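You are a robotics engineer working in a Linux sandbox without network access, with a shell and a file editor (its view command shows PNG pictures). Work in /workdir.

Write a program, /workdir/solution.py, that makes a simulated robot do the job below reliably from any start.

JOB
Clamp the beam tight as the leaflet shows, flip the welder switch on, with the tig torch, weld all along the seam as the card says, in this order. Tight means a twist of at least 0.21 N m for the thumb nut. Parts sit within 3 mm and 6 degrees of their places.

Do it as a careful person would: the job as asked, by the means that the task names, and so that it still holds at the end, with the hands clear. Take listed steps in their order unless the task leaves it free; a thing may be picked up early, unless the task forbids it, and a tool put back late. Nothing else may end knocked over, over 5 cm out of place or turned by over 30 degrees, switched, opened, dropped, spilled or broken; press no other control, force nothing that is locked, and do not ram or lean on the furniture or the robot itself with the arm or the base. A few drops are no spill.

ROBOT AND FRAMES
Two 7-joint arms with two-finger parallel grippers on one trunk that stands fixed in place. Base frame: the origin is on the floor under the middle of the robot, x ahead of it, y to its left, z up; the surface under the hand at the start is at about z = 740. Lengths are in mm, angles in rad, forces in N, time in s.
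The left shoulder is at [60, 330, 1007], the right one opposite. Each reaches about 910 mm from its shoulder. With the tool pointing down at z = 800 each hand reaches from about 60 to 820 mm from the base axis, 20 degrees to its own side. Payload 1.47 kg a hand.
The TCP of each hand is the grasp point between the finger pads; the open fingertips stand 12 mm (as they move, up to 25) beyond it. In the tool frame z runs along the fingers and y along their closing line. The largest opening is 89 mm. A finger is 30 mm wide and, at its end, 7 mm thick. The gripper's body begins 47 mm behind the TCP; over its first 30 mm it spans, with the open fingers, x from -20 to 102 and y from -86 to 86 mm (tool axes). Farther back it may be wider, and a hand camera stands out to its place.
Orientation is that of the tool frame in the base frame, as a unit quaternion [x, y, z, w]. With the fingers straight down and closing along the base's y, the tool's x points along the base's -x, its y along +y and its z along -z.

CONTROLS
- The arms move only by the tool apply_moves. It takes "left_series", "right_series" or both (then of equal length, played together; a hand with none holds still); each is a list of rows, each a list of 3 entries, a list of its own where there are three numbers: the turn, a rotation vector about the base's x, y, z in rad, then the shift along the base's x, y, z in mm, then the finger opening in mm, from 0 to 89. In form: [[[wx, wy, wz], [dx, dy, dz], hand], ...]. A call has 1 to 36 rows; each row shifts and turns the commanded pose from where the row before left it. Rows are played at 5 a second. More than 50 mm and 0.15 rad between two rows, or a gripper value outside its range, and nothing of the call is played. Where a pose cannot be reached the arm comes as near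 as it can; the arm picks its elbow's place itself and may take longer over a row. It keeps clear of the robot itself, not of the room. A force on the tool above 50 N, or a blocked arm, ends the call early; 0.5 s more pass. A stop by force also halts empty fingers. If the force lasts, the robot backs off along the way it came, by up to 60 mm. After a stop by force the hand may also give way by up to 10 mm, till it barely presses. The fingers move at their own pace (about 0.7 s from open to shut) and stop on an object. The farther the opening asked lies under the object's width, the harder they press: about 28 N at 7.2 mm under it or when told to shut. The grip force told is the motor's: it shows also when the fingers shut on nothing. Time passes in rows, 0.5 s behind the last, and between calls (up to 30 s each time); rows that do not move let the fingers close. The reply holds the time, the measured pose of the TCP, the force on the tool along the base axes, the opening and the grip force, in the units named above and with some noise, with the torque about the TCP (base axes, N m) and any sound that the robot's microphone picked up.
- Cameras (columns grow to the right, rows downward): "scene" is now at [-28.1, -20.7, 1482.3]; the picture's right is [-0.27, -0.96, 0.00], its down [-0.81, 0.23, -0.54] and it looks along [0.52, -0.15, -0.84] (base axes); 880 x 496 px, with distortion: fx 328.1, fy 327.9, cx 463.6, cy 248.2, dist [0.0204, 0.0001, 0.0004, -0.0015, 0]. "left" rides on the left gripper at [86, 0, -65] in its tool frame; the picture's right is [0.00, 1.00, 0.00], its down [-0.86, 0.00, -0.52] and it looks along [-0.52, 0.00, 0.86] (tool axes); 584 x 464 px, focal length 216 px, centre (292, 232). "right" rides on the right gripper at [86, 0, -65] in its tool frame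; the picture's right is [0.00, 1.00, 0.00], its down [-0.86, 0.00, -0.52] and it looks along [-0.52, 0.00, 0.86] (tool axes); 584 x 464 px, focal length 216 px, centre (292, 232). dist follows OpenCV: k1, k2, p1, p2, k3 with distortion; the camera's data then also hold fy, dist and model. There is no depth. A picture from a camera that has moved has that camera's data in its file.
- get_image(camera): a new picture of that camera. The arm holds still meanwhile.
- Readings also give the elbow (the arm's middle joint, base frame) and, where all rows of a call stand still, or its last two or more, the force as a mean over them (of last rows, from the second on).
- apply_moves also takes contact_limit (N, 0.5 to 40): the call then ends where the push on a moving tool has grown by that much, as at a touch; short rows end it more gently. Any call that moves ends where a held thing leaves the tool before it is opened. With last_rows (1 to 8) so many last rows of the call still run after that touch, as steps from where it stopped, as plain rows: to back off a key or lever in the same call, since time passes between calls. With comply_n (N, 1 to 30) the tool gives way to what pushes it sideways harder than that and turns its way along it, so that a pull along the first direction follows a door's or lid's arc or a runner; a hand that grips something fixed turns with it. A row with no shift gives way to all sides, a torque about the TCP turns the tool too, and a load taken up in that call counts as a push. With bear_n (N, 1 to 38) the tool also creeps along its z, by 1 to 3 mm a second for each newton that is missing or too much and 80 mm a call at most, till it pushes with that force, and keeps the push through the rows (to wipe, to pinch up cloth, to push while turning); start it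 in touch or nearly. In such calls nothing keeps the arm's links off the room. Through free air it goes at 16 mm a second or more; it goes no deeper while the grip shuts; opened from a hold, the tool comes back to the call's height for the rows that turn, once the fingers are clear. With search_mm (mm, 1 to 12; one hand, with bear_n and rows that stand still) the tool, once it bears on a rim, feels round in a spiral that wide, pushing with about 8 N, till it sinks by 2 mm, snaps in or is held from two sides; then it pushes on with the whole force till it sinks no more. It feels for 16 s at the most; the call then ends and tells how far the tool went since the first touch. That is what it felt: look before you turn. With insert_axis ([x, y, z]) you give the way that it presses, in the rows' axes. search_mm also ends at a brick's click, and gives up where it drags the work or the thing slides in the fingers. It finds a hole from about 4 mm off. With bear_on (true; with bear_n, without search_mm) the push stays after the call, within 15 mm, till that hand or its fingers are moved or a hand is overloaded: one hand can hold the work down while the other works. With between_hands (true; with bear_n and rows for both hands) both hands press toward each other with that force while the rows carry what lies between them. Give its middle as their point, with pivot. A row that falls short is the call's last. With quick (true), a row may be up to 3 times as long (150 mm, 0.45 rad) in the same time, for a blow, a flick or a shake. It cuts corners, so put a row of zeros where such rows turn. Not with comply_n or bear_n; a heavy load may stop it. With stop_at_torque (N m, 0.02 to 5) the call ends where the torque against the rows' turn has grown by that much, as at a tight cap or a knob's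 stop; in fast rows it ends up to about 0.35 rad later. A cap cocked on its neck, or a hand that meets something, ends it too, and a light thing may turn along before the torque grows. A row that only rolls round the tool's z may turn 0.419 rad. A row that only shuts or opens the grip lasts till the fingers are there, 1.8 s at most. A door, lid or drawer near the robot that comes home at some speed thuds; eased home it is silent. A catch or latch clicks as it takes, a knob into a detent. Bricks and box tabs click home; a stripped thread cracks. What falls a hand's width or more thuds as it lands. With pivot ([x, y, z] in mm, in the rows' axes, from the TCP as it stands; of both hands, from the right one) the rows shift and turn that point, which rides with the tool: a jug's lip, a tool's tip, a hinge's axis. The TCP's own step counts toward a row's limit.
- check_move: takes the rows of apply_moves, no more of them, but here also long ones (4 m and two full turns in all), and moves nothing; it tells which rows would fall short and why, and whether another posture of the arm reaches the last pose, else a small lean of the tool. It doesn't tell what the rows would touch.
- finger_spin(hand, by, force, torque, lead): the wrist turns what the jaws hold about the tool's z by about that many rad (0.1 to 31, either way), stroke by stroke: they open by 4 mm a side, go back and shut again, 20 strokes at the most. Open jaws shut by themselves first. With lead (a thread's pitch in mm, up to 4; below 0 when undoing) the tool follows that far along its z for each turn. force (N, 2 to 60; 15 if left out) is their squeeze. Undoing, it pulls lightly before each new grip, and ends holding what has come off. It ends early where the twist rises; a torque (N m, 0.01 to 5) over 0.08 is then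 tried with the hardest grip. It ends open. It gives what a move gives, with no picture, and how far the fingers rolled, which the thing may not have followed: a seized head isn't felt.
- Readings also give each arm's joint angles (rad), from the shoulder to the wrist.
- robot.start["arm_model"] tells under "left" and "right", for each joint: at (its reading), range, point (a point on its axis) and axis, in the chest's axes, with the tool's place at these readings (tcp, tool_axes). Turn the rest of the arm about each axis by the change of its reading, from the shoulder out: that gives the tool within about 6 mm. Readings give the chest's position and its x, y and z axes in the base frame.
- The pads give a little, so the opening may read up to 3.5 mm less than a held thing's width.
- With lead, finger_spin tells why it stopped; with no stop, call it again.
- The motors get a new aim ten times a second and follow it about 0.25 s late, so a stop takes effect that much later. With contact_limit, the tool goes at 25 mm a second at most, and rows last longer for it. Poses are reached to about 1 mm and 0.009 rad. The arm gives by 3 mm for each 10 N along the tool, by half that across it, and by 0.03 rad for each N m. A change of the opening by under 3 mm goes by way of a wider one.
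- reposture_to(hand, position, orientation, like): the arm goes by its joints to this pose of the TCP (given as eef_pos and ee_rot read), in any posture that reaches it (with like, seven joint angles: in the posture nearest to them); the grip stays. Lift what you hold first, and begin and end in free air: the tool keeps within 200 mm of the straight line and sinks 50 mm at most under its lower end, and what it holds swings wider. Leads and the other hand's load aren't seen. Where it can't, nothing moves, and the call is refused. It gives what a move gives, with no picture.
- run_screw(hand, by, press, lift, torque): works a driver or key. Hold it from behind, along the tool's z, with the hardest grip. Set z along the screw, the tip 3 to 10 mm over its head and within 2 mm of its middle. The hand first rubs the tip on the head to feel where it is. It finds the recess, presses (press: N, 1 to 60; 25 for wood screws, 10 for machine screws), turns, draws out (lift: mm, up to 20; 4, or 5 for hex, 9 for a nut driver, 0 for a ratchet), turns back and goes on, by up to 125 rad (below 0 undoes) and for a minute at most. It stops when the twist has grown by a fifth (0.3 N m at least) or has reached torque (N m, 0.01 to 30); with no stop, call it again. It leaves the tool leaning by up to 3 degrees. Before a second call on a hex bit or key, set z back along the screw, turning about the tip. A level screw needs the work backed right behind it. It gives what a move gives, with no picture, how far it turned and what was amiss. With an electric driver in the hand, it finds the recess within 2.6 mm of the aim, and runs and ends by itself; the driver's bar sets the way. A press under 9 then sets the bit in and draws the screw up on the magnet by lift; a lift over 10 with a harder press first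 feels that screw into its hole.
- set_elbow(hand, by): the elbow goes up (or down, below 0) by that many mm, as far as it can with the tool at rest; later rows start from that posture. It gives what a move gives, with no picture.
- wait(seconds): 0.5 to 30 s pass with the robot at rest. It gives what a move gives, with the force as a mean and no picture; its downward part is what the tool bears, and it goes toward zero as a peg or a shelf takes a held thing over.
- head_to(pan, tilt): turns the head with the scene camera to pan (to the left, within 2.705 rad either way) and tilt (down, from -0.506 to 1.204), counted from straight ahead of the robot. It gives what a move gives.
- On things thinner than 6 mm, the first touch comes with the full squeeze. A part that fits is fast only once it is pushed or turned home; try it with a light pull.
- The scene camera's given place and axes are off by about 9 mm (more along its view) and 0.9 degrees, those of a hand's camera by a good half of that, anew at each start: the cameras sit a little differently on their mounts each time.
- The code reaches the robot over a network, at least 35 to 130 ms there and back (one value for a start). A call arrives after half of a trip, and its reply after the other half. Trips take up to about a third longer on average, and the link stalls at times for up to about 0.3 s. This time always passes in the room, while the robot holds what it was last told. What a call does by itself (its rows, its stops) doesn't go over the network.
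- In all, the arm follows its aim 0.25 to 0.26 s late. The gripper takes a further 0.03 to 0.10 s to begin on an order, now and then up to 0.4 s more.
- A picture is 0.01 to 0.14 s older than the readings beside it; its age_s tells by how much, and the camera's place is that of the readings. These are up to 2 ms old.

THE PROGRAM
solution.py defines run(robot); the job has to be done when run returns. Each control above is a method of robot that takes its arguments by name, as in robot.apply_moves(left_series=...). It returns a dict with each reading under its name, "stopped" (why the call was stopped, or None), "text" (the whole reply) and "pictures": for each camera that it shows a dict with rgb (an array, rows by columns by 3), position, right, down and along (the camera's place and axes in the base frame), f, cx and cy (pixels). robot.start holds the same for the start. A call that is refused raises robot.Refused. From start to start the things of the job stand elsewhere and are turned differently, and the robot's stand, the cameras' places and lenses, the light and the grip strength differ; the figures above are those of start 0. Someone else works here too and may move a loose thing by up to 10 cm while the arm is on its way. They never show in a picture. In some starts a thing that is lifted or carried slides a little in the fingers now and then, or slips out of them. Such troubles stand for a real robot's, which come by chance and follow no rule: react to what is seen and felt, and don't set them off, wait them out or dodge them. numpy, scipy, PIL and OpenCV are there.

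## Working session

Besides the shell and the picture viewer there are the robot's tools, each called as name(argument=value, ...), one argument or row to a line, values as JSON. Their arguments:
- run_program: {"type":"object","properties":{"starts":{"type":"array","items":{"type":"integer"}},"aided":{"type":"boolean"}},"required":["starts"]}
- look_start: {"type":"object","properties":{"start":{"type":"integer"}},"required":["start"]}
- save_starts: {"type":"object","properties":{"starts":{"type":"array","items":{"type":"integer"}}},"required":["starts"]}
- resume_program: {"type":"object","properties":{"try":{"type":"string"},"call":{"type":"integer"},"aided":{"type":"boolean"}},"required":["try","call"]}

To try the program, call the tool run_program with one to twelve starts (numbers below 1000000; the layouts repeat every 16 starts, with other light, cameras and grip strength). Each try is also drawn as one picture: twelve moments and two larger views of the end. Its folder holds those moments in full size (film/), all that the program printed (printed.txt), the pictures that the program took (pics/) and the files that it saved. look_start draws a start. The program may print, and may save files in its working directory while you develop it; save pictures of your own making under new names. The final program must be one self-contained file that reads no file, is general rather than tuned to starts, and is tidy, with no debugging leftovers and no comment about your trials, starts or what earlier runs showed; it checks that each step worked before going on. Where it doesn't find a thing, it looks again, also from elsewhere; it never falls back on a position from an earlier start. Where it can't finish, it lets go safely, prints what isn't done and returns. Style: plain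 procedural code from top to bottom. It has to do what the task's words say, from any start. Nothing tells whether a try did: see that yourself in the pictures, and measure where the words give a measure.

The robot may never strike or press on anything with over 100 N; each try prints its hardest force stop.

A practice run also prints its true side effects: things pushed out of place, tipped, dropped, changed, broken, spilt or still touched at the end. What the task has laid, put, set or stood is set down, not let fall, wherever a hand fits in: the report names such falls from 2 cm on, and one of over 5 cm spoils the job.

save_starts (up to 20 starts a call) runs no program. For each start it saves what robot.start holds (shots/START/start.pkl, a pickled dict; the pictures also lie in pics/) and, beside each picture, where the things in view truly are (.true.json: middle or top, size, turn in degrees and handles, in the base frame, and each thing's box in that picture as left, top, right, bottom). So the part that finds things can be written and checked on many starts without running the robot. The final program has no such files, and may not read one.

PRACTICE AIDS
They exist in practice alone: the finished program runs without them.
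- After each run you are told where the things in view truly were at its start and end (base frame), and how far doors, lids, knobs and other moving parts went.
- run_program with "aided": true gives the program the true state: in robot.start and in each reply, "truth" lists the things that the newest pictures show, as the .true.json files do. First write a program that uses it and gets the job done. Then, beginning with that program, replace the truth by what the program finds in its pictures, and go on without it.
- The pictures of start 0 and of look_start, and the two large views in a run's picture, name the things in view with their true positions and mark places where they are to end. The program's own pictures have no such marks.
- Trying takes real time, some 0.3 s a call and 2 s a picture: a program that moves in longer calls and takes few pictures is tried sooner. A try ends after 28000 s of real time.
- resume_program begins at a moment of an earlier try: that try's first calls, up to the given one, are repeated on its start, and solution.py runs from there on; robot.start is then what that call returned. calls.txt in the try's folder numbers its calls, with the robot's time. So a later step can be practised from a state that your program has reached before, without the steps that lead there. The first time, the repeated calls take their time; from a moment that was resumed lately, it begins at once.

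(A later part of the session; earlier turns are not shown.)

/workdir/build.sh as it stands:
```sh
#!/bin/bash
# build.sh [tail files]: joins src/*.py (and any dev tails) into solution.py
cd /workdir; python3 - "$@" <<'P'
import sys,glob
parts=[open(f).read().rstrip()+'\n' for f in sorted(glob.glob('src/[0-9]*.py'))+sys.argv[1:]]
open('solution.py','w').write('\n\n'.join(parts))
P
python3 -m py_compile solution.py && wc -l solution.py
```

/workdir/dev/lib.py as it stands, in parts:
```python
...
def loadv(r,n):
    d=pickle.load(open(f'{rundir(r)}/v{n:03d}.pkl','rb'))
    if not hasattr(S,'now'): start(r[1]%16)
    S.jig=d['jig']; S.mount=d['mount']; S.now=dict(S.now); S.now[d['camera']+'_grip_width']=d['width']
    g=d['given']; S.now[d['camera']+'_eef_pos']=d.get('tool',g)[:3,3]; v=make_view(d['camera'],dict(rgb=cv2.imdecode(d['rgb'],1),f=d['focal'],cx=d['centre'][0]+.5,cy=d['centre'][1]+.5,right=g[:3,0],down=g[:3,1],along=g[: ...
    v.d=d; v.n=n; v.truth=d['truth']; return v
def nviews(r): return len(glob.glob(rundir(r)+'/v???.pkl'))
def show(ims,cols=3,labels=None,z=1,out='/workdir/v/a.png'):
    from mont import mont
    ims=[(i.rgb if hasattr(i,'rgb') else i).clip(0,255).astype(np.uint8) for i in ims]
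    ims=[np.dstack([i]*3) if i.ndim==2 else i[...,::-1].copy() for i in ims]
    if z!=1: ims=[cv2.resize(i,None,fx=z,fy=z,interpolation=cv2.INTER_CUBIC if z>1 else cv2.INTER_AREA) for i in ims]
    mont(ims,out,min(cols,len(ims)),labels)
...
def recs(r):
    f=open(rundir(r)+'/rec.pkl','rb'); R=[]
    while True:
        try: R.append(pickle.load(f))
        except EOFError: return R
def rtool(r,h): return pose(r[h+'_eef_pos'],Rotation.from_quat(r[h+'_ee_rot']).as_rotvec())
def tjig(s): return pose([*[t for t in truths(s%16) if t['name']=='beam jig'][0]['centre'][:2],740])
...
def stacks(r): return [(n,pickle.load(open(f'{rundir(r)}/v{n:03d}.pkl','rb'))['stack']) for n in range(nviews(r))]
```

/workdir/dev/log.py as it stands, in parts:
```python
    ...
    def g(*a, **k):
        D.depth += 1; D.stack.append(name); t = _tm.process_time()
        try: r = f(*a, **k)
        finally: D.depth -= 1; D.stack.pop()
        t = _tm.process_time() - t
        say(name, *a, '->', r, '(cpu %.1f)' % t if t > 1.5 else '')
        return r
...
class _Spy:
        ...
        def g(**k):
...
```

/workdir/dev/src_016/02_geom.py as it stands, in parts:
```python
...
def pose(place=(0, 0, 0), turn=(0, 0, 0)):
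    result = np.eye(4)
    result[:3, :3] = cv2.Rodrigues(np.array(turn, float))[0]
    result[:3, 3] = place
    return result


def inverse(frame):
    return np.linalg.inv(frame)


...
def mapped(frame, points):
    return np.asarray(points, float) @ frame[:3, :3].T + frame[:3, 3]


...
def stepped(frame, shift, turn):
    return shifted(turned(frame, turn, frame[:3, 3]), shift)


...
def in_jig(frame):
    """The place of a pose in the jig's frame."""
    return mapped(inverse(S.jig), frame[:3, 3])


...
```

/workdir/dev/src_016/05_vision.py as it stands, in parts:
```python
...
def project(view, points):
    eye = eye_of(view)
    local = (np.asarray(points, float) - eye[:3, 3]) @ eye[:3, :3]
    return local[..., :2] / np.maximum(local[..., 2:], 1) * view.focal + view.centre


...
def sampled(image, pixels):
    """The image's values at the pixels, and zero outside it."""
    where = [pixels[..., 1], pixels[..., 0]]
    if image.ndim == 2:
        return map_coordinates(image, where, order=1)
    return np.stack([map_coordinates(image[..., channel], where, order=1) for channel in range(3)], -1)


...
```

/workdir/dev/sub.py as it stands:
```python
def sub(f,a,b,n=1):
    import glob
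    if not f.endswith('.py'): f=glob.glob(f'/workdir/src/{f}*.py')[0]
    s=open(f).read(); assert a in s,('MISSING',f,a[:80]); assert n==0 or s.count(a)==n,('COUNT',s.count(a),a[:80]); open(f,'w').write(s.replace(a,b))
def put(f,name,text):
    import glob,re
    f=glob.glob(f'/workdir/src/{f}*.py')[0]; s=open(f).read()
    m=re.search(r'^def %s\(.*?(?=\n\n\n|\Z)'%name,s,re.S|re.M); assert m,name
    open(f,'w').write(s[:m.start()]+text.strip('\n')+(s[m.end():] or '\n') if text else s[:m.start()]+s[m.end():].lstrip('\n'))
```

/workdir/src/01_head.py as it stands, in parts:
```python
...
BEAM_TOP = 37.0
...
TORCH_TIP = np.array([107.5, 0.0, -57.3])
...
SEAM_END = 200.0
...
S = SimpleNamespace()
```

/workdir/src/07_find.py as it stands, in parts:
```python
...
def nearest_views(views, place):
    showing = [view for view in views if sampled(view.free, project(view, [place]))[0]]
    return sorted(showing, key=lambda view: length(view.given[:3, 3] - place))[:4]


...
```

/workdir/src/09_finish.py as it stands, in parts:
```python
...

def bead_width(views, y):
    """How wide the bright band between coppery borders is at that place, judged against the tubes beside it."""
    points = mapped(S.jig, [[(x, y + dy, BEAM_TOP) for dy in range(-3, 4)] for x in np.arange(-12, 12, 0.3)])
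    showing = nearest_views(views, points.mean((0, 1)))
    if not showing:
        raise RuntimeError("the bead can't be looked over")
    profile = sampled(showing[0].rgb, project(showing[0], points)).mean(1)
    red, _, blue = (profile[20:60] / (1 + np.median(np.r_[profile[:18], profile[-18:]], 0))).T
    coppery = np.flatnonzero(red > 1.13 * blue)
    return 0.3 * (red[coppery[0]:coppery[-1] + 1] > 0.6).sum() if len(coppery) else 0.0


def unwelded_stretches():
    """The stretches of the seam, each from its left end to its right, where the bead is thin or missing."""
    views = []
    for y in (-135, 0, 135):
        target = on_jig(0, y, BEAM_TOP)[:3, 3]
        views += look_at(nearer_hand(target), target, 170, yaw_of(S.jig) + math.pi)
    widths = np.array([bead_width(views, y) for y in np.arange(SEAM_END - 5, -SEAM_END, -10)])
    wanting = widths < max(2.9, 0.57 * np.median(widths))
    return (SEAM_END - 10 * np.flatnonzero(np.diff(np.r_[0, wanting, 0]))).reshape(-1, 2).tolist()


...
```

View /workdir/v/a.png

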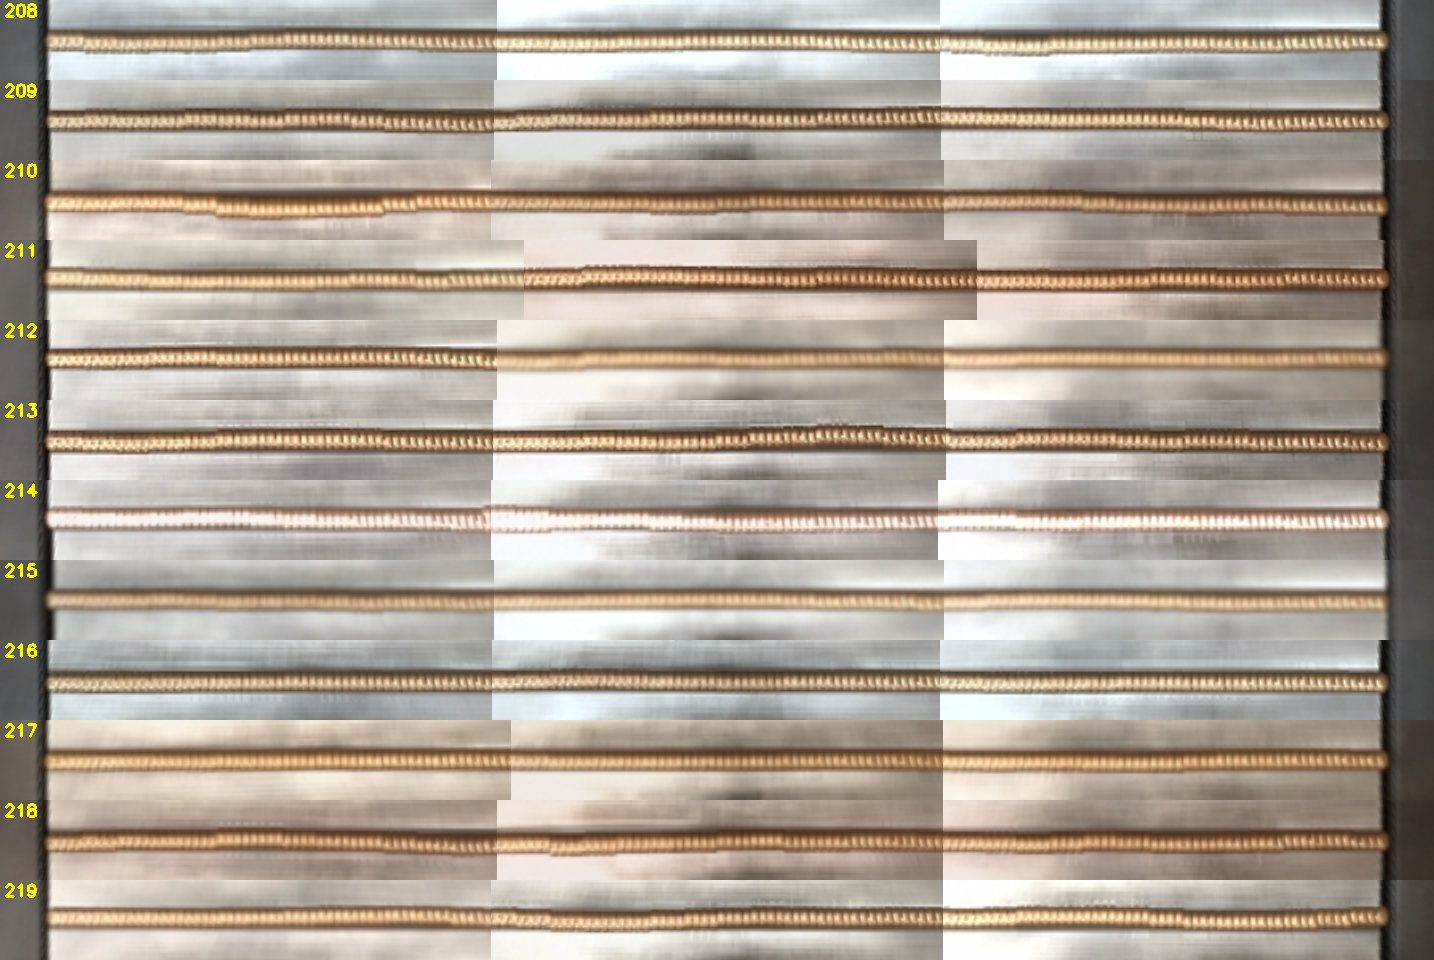

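```bash
cd /workdir/dev && cat strip.py tbead.py; cat > t9.py <<'E'
from lib import *
r=(24,214); st=stacks(r); V=[loadv(r,n) for n,s in st if 'unwelded_stretches' in s]; rows=[]
for k in range(0,len(V),3):
    y,x=np.meshgrid(np.arange(215,-215,-0.3),np.arange(12,-12,-0.3)); P=mapped(S.jig,np.stack([x,y,0*x+37],-1)); im=np.zeros(P.shape)
    for c in range(P.shape[1]):
        v=nearest_views(V[k:k+3],P[40,c])[0]; im[:,c]=sampled(v.rgb,project(v,P[:,c]))
    rows.append(im); print(np.array([bead_width(V[k:k+3],y) for y in np.arange(195,-200,-10)]).round(1))
T=[loadv(r,n) for n,s in st if 'torch_slide' in s]
print([t.n for t in T])
cr=[cv2.resize(t.rgb[150:464,200:380],(179,312)) for t in T]
top=np.vstack(rows); bot=np.hstack(cr); bot=np.pad(bot,((0,0),(0,top.shape[1]-bot.shape[1]),(0,0)))
show([np.vstack([top,bot])],1)
E
python3 t9.py
```

```text
from lib import *
def strips(run,starts):
    ims=[];lab=[]
    for s in starts:
        V=[loadv((run,s),n) for n,st in stacks((run,s)) if 'unwelded_stretches' in st][-3:]
        if not V: continue
        y,x=np.meshgrid(np.arange(215,-215,-0.3),np.arange(12,-12,-0.3)); P=mapped(S.jig,np.stack([x,y,0*x+37],-1))
        d=np.array([abs(P[...,1]-v.given[1,3])+1e4*(1-sampled(v.free,project(v,P))) for v in V]).argmin(0)
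        im=np.choose(d[...,None],[sampled(v.rgb,project(v,P)) for v in V]); ims.append(im); lab.append(str(s))
    return ims,lab
if __name__=='__main__':
    ims,lab=strips(int(sys.argv[1]),[int(d.split('start')[1]) for d in sorted(glob.glob('/workdir/runs/%03d_start*'%int(sys.argv[1])))])
    show(ims,1,lab)
    for im,l in zip(ims,lab) if len(sys.argv)>2 else ():
        b=cv2.blur(im,(17,1))[:,58:-58:33]; c=(b[...,0]-b[...,2])/(b.sum(-1)+20); c-=np.median(np.r_[c[:18],c[-18:]],0)
        print(l,'peak',(100*c[20:60].max(0)).astype(int),'\n  width',(0.3*(c[20:60]>0.045).sum(0)).round().astype(int))
from lib import *
for run,s in eval(sys.argv[1]):
    N=[n for n,st in stacks((run,s)) if 'unwelded_stretches' in st]
    for i in range(0,len(N),3):
        V=[loadv((run,s),n) for n in N[i:i+3]]
        w=np.array([bead_width(V,y) for y in np.arange(195,-200,-10)])
        print(run,s,'%.1f'%np.clip(0.5*np.percentile(w,85),1.6,2.6),''.join('%x'%min(15,round(x/0.5)) for x in w))
[3.9 3.9 4.2 3.9 4.8 4.8 5.1 4.8 5.4 4.8 5.4 4.5 4.5 4.2 3.9 3.6 3.6 3.3 1.8 0.  0.  0.  0.  0.3 0.3 0.3 0.3 0.  0.  0.  0.  0.  0.  0.  0.  0.  0.  0.  0.  0. ]
[6.9 7.2 7.2 6.9 7.2 7.2 6.9 7.5 7.2 7.2 6.9 6.9 6.6 2.1 6.3 6.9 6.9 6.6 6.9 6.3 6.6 6.3 6.9 6.9 6.9 6.9 7.2 6.  6.3 6.6 6.9 7.5 7.5 7.5 7.5 7.2 7.2 7.2 7.5 7.2]
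[7.2 6.9 6.9 7.2 7.5 7.5 7.2 7.2 7.2 6.9 6.9 7.2 6.9 7.8 2.7 6.3 6.6 6.9 7.2 7.5 7.5 7.5 6.9 6.6 7.2 7.2 6.  6.3 6.6 6.  6.9 7.5 7.2 7.2 7.2 7.2 7.2 7.2 7.2 7.5]
[6.9 6.6 6.9 6.6 6.9 7.2 7.2 6.9 6.9 6.9 7.2 7.2 7.5 8.7 8.7 6.9 6.  6.3 7.5 7.5 7.2 6.9 7.5 6.9 7.2 6.9 7.2 6.6 6.9 6.  6.9 7.8 7.5 7.5 7.8 7.5 7.2 7.5 7.2 7.5]
[35, 36, 42, 43, 49, 50, 56, 57]
```

View /workdir/v/a.png

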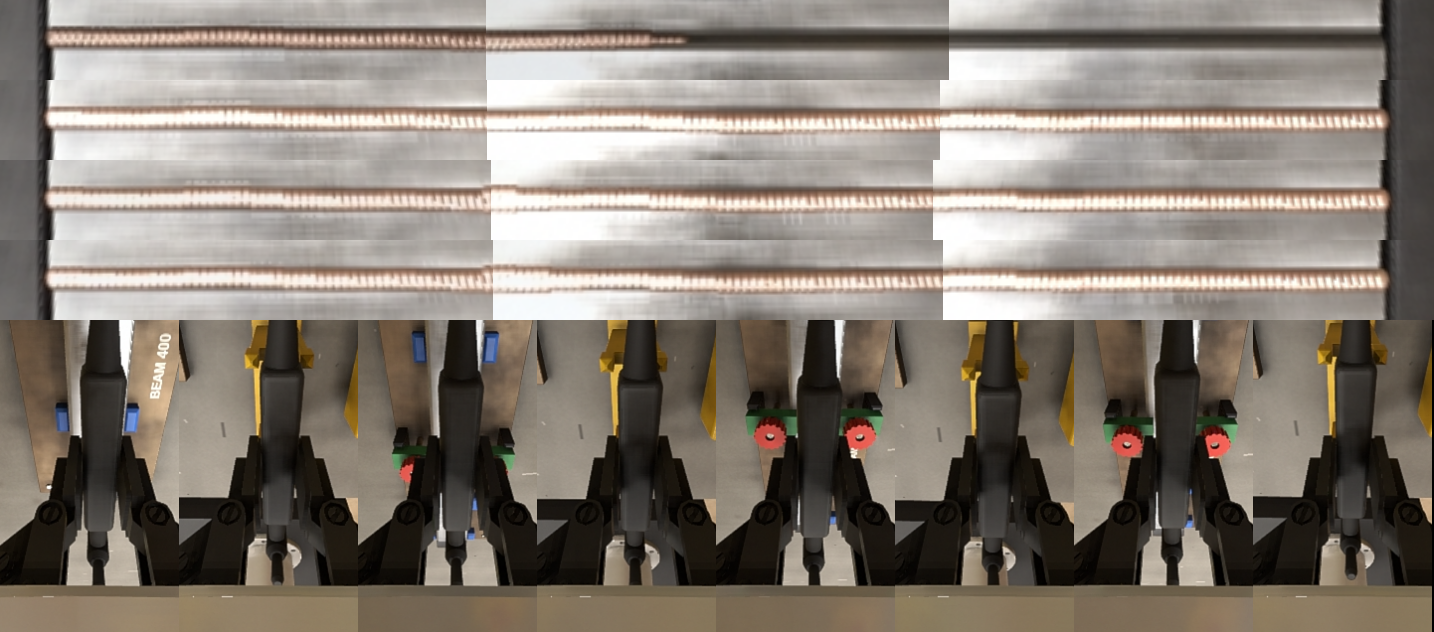

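```bash
cd /workdir/dev && python3 tbead.py '[(16,s) for s in range(100,112)]+[(24,s) for s in range(208,220)]'; cat > t10.py <<'E'
from lib import *
for r in eval(sys.argv[1]):
    R=recs(r); v=loadv(r,nviews(r)-1); J=tjig(r[1])
    for i,c in enumerate(R):
        if c['k'].get('last_rows'):
            p=R[i-1]; kind,h,g=p['held']; tip=lambda T:(inverse(J)@T@inverse(g)@pose(TORCH_TIP))[:3,3]
            rows=c['k'][h+'_series']; a=c['aim'][h]; a1=stepped(a,np.array(rows[0][1]),np.array(rows[0][0])); e=a
            for w in rows: e=stepped(e,np.array(w[1]),np.array(w[0]))
            print(r,h,'lean %.0f'%np.degrees(np.arcsin(g[0,2])),'ready err',(tip(rtool(R[i-2]['r'],h))-[0,0,44])[2].round(1),'touch',tip(rtool(p['r'],h))-[0,0,37],'F',p['r'][h+'_wrist_force'][2],'aim',(tip(a)[2]-37).round(1),'lift',round(rows[0][1][2],1),'height %.1f'%(tip(a1)[2]-37),'end err',tip(rtool(c['r'],h))-tip(e))
E
python3 t10.py '[(16,s) for s in range(100,112)]+[(24,s) for s in range(208,220)]'
```

```text
16 100 2.6 bbbababbbbcbabab9888aa9abbc9a9aab9abbbbc
16 101 2.6 bbbbbbddedddbaaaaaaacdcbcdeaaa9baacdddcc
16 102 2.6 aaaaabbbbbcbabcb999abbbbbdda89abdbcdccdc
16 103 2.6 aaba9bbbaacbc9979998bbbbbcc99aacdbdbbabb
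16 104 2.6 9989aaabcbbab9877789aabaaab8888999bbabab
16 105 2.6 dba889987889ab998aaabbbcdeea9adeeddeeeed
16 106 2.6 dbaaabddddddcddebabcdddddddbbbbedddededd
16 107 2.6 bcbbbbbaabdcb98889aabbaaaccbb89bbbeefded
16 108 2.6 ddbbbbbba99aaa9bbea88878789a988888abaacc
16 109 2.6 a9a99a9ababbaaaa9899aa9aabb999aabaabbccb
16 110 2.6 aaaaaabaabbbca9899aaabaabbdaaabbcbecdddd
16 111 1.6 8998750000000000000011133220000000220000
16 111 2.6 ededefeeeeeeededdedfeeeeeeee500100000000
16 111 2.6 eeeedfeeeeeeeeeedeeeeeeeeeeefeeeeeefeeee
24 208 2.6 aa9aaaabbcbbc8888aa9aabaabb999aaaabbabcc
24 209 2.6 a9aa9aaa9aaaa8988aaaabaaaba88aabbaccbcbb
24 210 2.6 baaaabbaaaabcaaa9aaa9aabcbdababccccccbcb
24 211 2.6 cdbbabbeddcbcdaa9987777679ac99999addedee
24 212 2.6 a999abbaabbbaabbbbbcbcdddddbcbddddeeeded
24 213 2.6 999aabccdeccc8888abaabaaaad8898aa9bddddd
24 214 2.4 8888aaaabab99887774000011110000000000000
24 214 2.6 eeeeeeefeeeed4deededddeeeeecddeffffeeefe
24 214 2.6 eeeeffeeeeeeef5ddeefffedeecddcefeeeeeeef
24 214 2.6 ededeeeeeeeefffecdffeefeeeedecefffffefef
24 215 2.6 bbbaaabbaaccdaa9aabbbbbabbcbbbbcdcbccbcb
24 216 2.6 aaabbbbddcbbbaa779aaabaaabbaaaaabbcdbbcb
24 217 2.6 bbaaabbaaabbcbba999aabcbdeeaaabdcbeeeddd
24 218 2.6 aaa9acccbbbaaabaa9aaabaacceaaaaebbdedddd
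24 219 2.6 cbcbcdcddcbbc99a89aaaabaabeaa99bcabbbced
(16, 100) right lean 10 ready err -0.2 touch [  0.55 197.42  -2.36] F -1.7 aim -1.9 lift 5.2 height 3.3 end err [-0.11 -0.89  1.33]
(16, 101) right lean 0 ready err 0.4 touch [  0.4  199.35  -2.58] F -1.1 aim -2.5 lift 5.6 height 3.1 end err [ 1.2   2.38 -0.17]
(16, 102) right lean 0 ready err -0.1 touch [  0.74 197.8   -1.58] F -2.5 aim -1.5 lift 4.9 height 3.5 end err [ 0.47  0.81 -0.88]
(16, 103) right lean 0 ready err -0.1 touch [  0.51 198.4   -2.92] F -1.4 aim -2.9 lift 5.6 height 2.7 end err [-0.05  1.31 -0.23]
(16, 104) right lean 0 ready err 0.3 touch [ -0.1  199.21   3.17] F -1.3 aim 2.9 lift 5.0 height 7.8 end err [ 0.63  0.45 -0.27]
(16, 105) right lean 0 ready err -0.3 touch [  0.59 199.49  -2.42] F -0.8 aim -2.2 lift 5.3 height 3.2 end err [0.95 0.99 0.13]
(16, 106) right lean 0 ready err 1.2 touch [  2.21 198.36   4.77] F -1.6 aim 4.4 lift 5.2 height 9.4 end err [ 1.58 -0.5   0.14]
(16, 107) right lean 20 ready err 0.6 touch [  0.71 198.02  -2.4 ] F -0.7 aim -2.5 lift 5.8 height 3.3 end err [-2.44 -0.07 -0.71]
(16, 108) right lean 10 ready err 0.5 touch [  0.46 199.78  -2.51] F -1.1 aim -3.2 lift 6.3 height 3.0 end err [ 0.15  1.35 -1.21]
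(16, 109) right lean 0 ready err -0.2 touch [  0.2  199.01  -2.02] F -1.3 aim -2.4 lift 5.7 height 3.4 end err [-1.04  1.65  0.85]
(16, 110) right lean 0 ready err 0.4 touch [  0.3  198.51  -1.52] F -0.4 aim -1.9 lift 5.3 height 3.5 end err [-1.17  1.64  0.23]
(16, 111) right lean 0 ready err -0.9 touch [  0.1  199.15  -1.08] F -0.8 aim -1.0 lift 4.4 height 3.5 end err [-1.08 -0.2   0.77]
(16, 111) right lean 0 ready err -0.9 touch [  0.51 148.34  -2.23] F -1.2 aim -2.0 lift 5.3 height 3.4 end err [-1.49  0.61 -0.59]
(16, 111) right lean 0 ready err 0.7 touch [  0.43 -81.2   -2.66] F -1.7 aim -2.8 lift 5.8 height 3.0 end err [-1.15  0.36  0.38]
(24, 208) right lean 0 ready err 1.1 touch [  0.45 198.95  -1.37] F -0.3 aim -1.5 lift 5.0 height 3.5 end err [ 1.58  0.99 -0.52]
(24, 209) left lean 0 ready err 0.5 touch [ -0.21 198.8   -3.22] F -1.5 aim -3.2 lift 5.7 height 2.5 end err [0.68 1.46 0.5 ]
(24, 210) right lean 0 ready err 0.5 touch [  0.85 197.69  -2.93] F -1.1 aim -2.7 lift 5.5 height 2.9 end err [-1.34  1.14 -0.24]
(24, 211) right lean 20 ready err -0.4 touch [  1.62 198.13  -0.58] F -0.7 aim -0.7 lift 4.8 height 4.0 end err [ 0.66 -0.74  1.74]
(24, 212) right lean 10 ready err -1.5 touch [  0.49 197.83  -2.55] F -1.3 aim -2.4 lift 5.6 height 3.2 end err [-0.23 -0.22 -0.06]
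(24, 213) right lean 0 ready err -0.5 touch [  0.09 197.59  -3.38] F -1.7 aim -3.0 lift 5.2 height 2.3 end err [-0.68  0.3  -1.14]
(24, 214) right lean 0 ready err -0.4 touch [  0.59 199.55  -1.32] F -0.5 aim -1.4 lift 4.8 height 3.5 end err [ 1.    1.67 -0.32]
(24, 214) right lean 0 ready err 0.2 touch [ 0.29 17.45  1.12] F -0.7 aim 1.3 lift 4.7 height 6.0 end err [ 0.94 -0.33 -0.59]
(24, 214) right lean 0 ready err -0.7 touch [ 0.61 69.85 -1.68] F -2.3 aim -1.5 lift 5.0 height 3.5 end err [0.37 0.17 1.28]
(24, 214) right lean 0 ready err -0.6 touch [ 0.55 57.95  0.33] F -1.6 aim 0.5 lift 4.6 height 5.0 end err [-0.04 -0.63 -0.36]
(24, 215) right lean 0 ready err -0.4 touch [ -0.42 197.14  -1.13] F -1.6 aim -0.9 lift 4.3 height 3.5 end err [ 0.43 -1.06  0.03]
(24, 216) right lean 0 ready err 0.2 touch [  0.3  198.04  -2.58] F -3.0 aim -2.2 lift 5.2 height 3.1 end err [-0.18  0.97  0.14]
(24, 217) right lean 0 ready err 0.4 touch [  0.25 198.8    0.93] F -1.9 aim 0.8 lift 4.7 height 5.5 end err [0.22 1.42 0.3 ]
(24, 218) right lean 0 ready err -1.0 touch [  1.6  198.9   -2.28] F -2.1 aim -2.2 lift 5.5 height 3.3 end err [-1.25  2.32  1.64]
(24, 219) right lean 20 ready err -0.3 touch [  1.32 198.85  -0.74] F -0.3 aim -0.8 lift 4.6 height 3.8 end err [ 1.7  -0.13  1.17]
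```

```bash
cd /workdir/dev && cat > t11.py <<'E'
from lib import *
ims=[];lab=[]
for r,ks in (((24,214),(2,5)),((16,111),(2,5)),((24,212),(2,0))):
    N=[n for n,s in stacks(r) if 'unwelded_stretches' in s]
    for k in ks:
        v=loadv(r,N[k]); ims.append(v.rgb[60:320,60:540]); lab.append('%d %d %s t%d %s'%(r[1],k,v.camera,v.d['time'],in_jig(v.given).round()))
show(ims,2,lab,z=1.5)
E
python3 t11.py
```

```text
(no output)
```

View /workdir/v/a.png

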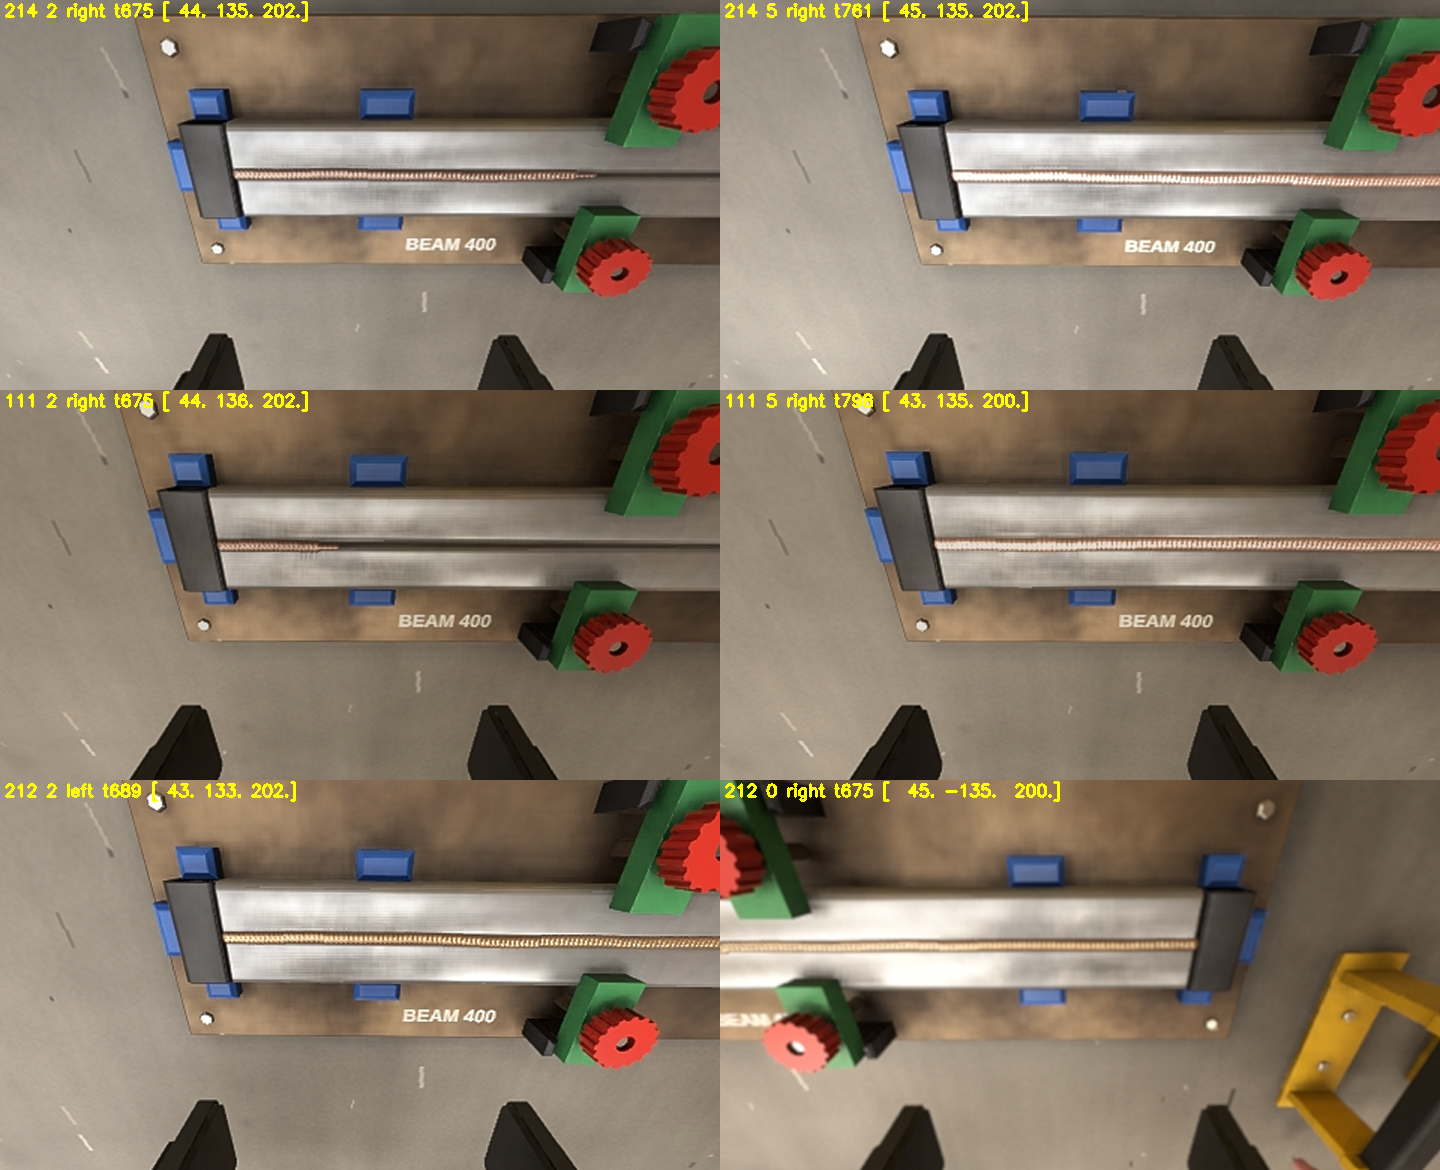

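```bash
cd /workdir && ls -t v | head -40; ls runs/024_start214 runs/024_start214/film | grep -v pkl; ls runs | tr '\n' ' '
```

```text
a.png
b.png
sc1.png
sc0.png
runs/024_start214:
calls.txt
film
film.png
log.txt
pics
printed.txt
solution.py

runs/024_start214/film:
00_0s.png
01_42s.png
02_69s.png
03_108s.png
04_155s.png
05_195s.png
06_275s.png
07_344s.png
08_478s.png
09_739s.png
10_820s.png
11_932s.png
002_start6 003_start6 004_start6 005_start6 006_start6 007_start6 008_start6 010_start6 011_start0 011_start1 011_start10 011_start11 011_start12 011_start8 012_start0 012_start1 012_start12 012_start6 013_start0 013_start1 013_start10 013_start11 013_start12 013_start13 013_start14 013_start2 013_start3 013_start4 013_start6 013_start9 014_start12 014_start13 014_start14 014_start15 014_start16 014_start18 014_start25 014_start26 014_start3 014_start5 014_start7 014_start8 015_start0 015_start1 015_start10 015_start11 015_start2 015_start4 015_start6 015_start9 016_start100 016_start101 016_start102 016_start103 016_start104 016_start105 016_start106 016_start107 016_start108 016_start109 016_start110 016_start111 017_start6 018_start10 019_start10 020_start10 021_start0 021_start1 021_start10 021_start11 021_start13 021_start2 021_start3 021_start4 021_start5 021_start6 021_start7 021_start9 022_start0 022_start1 022_start10 022_start11 022_start13 022_start2 022_start3 022_start4 022_start5 022_start6 022_start7 022_start9 023_start0 023_start1 023_start10 023_start11 023_start13 023_start2 023_start3 023_start4 023_start5 023_start6 023_start7 023_start9 024_start208 024_start209 024_start210 024_start211 024_start212 024_start213 024_start214 024_start215 024_start216 024_start217 024_start218 024_start219 
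```

View /workdir/runs/024_start214/film.png

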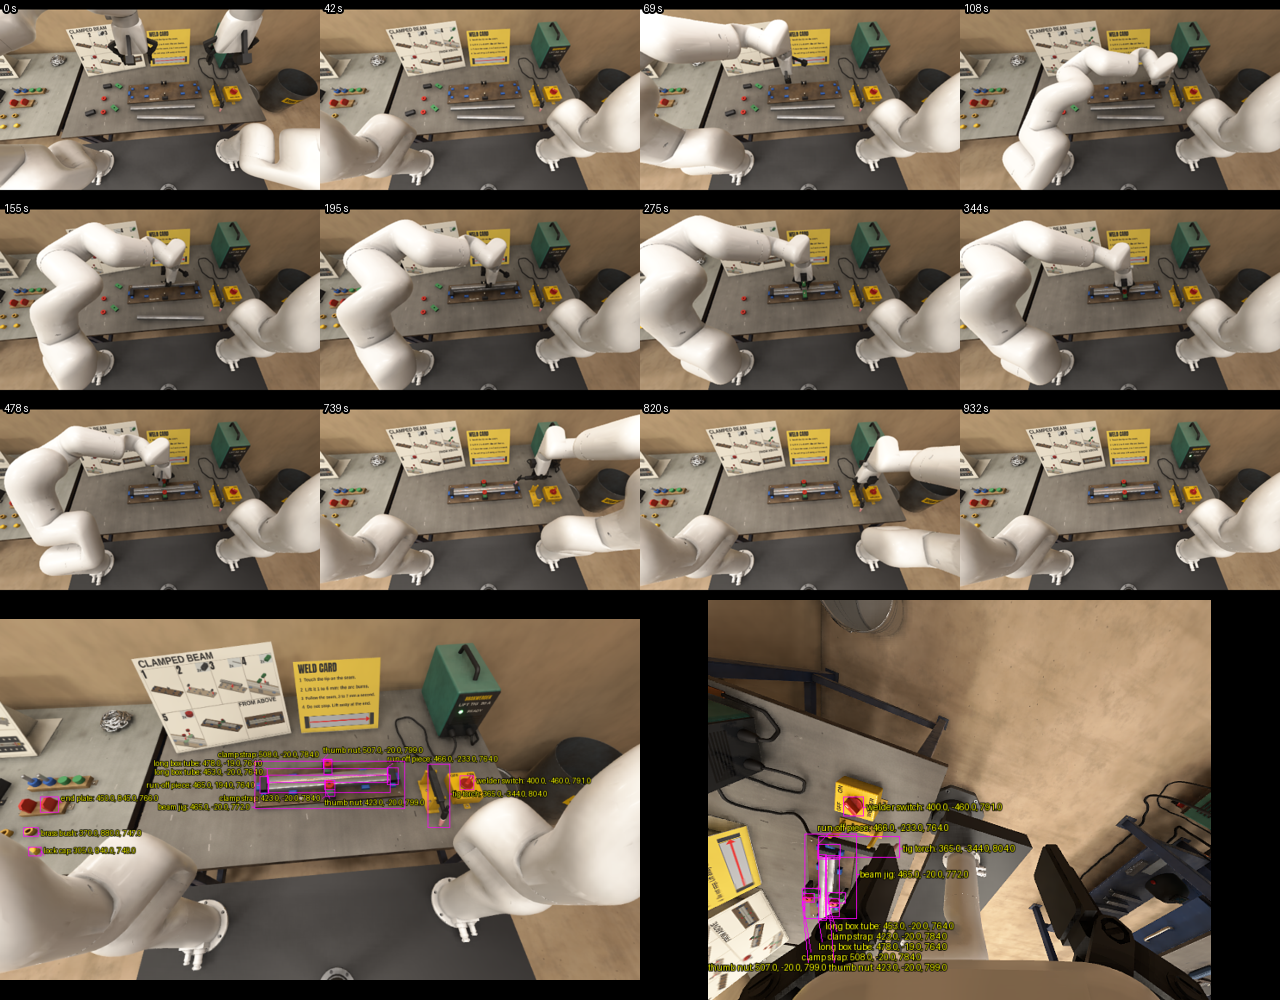

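```bash
cd /workdir/dev && cat > t12.py <<'E'
from lib import *
ims=[];lab=[]
for d in sorted(glob.glob('/workdir/runs/0*')):
    r=(int(d.split('/')[-1][:3]),int(d.split('start')[1]))
    if r[0] in (21,22,23) or r[0]<5: continue
    try: N=[n for n,s in stacks(r) if 'unwelded_stretches' in s]
    except Exception: continue
    if len(N)<=3 and r not in ((16,100),(16,105)): continue
    for k in range(0,min(len(N),9),3):
        V=[loadv(r,n) for n in N[k:k+3]]
        y,x=np.meshgrid(np.arange(215,-215,-0.3),np.arange(7,-7,-0.3)); P=mapped(S.jig,np.stack([x,y,0*x+37],-1))
        dd=np.array([abs(P[...,1]-v.given[1,3])+1e4*(1-sampled(v.free,project(v,P))) for v in V]).argmin(0)
        ims.append(np.choose(dd[...,None],[sampled(v.rgb,project(v,P)) for v in V])); lab.append('%d_%d %d'%(*r,k//3))
show(ims,1,lab)
E
python3 t12.py
```

```text
(no output)
```

View /workdir/v/a.png

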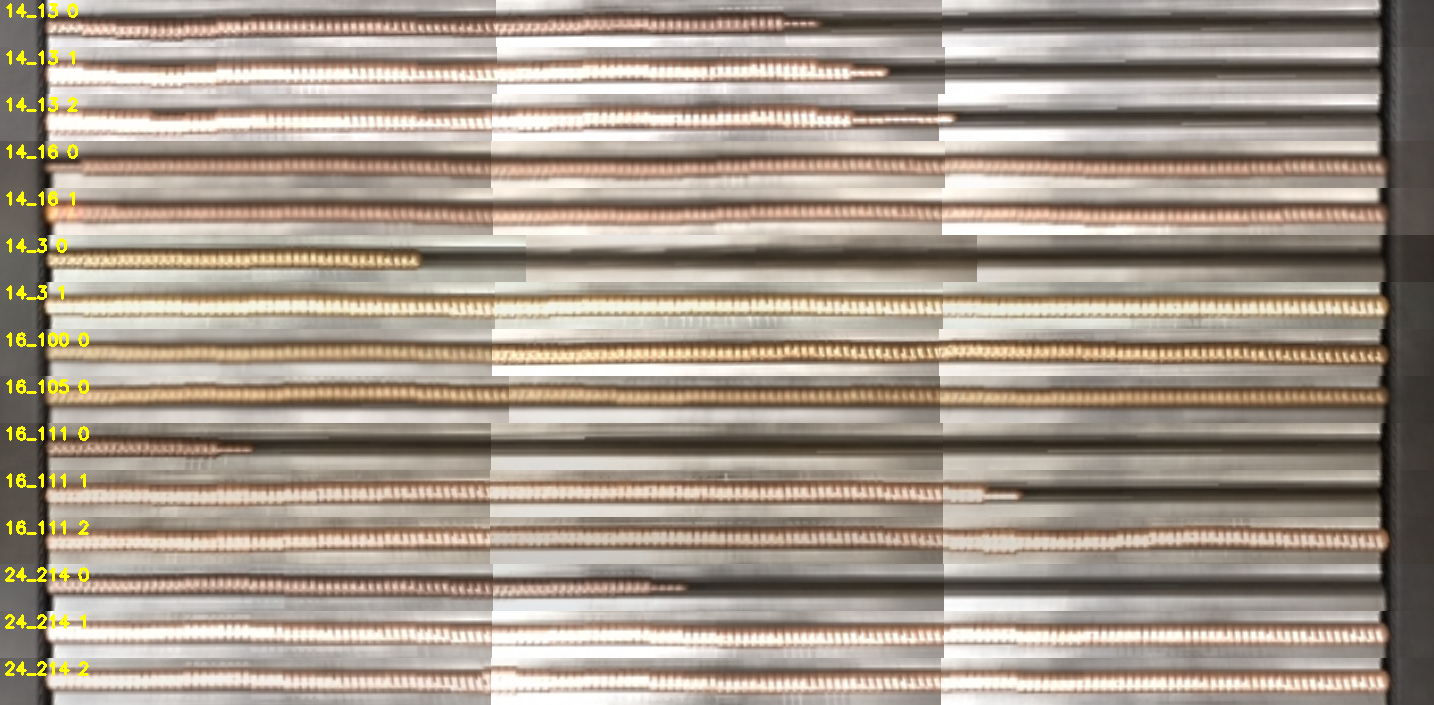

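```bash
cd /workdir/dev && cat > t13.py <<'E'
from lib import *
def dark(views,y):
    points = mapped(S.jig, [[(x, y + dy, BEAM_TOP) for dy in range(-3, 4)] for x in np.arange(-12, 12, 0.3)])
    showing = nearest_views(views, points.mean((0, 1)))
    profile = sampled(showing[0].rgb, project(showing[0], points)).mean(1)
    red, _, blue = (profile[20:60] / (1 + np.median(np.r_[profile[:18], profile[-18:]], 0))).T
    return red.min()
for r in [(14,13),(14,16),(14,3),(16,111),(24,214),(16,100),(24,212)]:
    N=[n for n,s in stacks(r) if 'unwelded_stretches' in s]
    for k in range(0,min(len(N),9),3):
        V=[loadv(r,n) for n in N[k:k+3]]; Y=np.arange(195,-200,-10)
        w=np.array([bead_width(V,y) for y in Y]); d=np.array([dark(V,y) for y in Y]); bad=w<max(2.9,0.57*np.median(w))
        print(r,k//3,'good dark max %.2f'%d[~bad].max(),'bad:',[(int(y),round(float(a),1),round(float(b),2)) for y,a,b in zip(Y[bad],w[bad],d[bad]) if b>0.36 or a>1.5])
E
python3 t13.py
```

```text
(14, 13) 0 good dark max 0.46 bad: [(-25, 1.8, 0.36)]
(14, 13) 1 good dark max 0.70 bad: []
(14, 13) 2 good dark max 0.76 bad: []
(14, 16) 0 good dark max 0.54 bad: [(195, 2.4, 0.31)]
(14, 16) 1 good dark max 0.59 bad: []
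(14, 3) 0 good dark max 0.58 bad: [(-75, 1.2, 0.37), (-155, 0.3, 0.38), (-165, 0.0, 0.39), (-175, 0.0, 0.36)]
(14, 3) 1 good dark max 0.75 bad: []
(16, 111) 0 good dark max 0.44 bad: [(145, 2.7, 0.33)]
(16, 111) 1 good dark max 0.77 bad: [(-85, 2.4, 0.35)]
(16, 111) 2 good dark max 0.78 bad: []
(24, 214) 0 good dark max 0.50 bad: [(15, 1.8, 0.36)]
(24, 214) 1 good dark max 0.79 bad: [(65, 2.1, 0.57)]
(24, 214) 2 good dark max 0.85 bad: [(55, 2.7, 0.62)]
(16, 100) 0 good dark max 0.57 bad: []
(24, 212) 0 good dark max 0.75 bad: []
```

```bash
cd /workdir/dev && python3 - <<'E'
from sub import *
sub('09','''def bead_width(views, y):
    """How wide the bright band between coppery borders is at that place, judged against the tubes beside it."""''','''def bead_at(views, y):
    """How wide the bright band between coppery borders is at that place, and whether the dark groove shows.

    Both are judged against the tubes beside it.
    """''')
sub('09','''    return 0.3 * (red[coppery[0]:coppery[-1] + 1] > 0.6).sum() if len(coppery) else 0.0
''','''    band = red[coppery[0]:coppery[-1] + 1] if len(coppery) else red[:0]
    return 0.3 * (band > 0.6).sum(), red.min() < 0.5
''')
sub('09','''    widths = np.array([bead_width(views, y) for y in np.arange(SEAM_END - 5, -SEAM_END, -10)])
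    wanting = widths < max(2.9, 0.57 * np.median(widths))
''','''    widths, grooved = np.array([bead_at(views, y) for y in np.arange(SEAM_END - 5, -SEAM_END, -10)]).T
    wanting = grooved * (widths < max(2.9, 0.57 * np.median(widths)))
''')
E
sed -i 's/bead_width(V,y)/bead_at(V,y)[0]/' tbead.py; cat > t14.py <<'E'
import lib
from lib import *
for r in [(14,13),(14,16),(14,3),(16,111),(24,214),(16,100),(24,212)]:
    N=[n for n,s in stacks(r) if 'unwelded_stretches' in s]
    for k in range(0,min(len(N),9),3):
        V=iter([loadv(r,n) for n in N[k:k+3]]); lib.look_at=lambda *a:[next(V)]; print(r,unwelded_stretches())
E
python3 t14.py; cd ..; rm -rf dev/src_024; cp -r src dev/src_024; ./build.sh dev/log.py; cat > dev/ev <<'E'
#!/bin/bash
cd /workdir/dev; for d in ../runs/$(printf %03d $1)_start*; do s=${d##*start}; echo "== $s"; ./lg $1 $s ${2:-130} | grep -E 'left the tool|thud|find_again|False|unwelded_stretches -> \[\[|drag|work_tube|REFUSED|reach|find_torch_again' | grep -v ' carry ' ; done
E
chmod +x dev/ev
```

```text
(14, 13) [[-20.0, -200.0]]
(14, 13) [[-50.0, -200.0]]
(14, 13) [[-70.0, -200.0]]
(14, 16) [[200.0, 190.0]]
(14, 16) []
(14, 3) [[90.0, -200.0]]
(14, 3) []
(16, 111) [[150.0, -200.0]]
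(16, 111) [[-80.0, -200.0]]
(16, 111) []
(24, 214) [[20.0, -200.0]]
(24, 214) []
(24, 214) []
(16, 100) []
(24, 212) []
1752 solution.py
```

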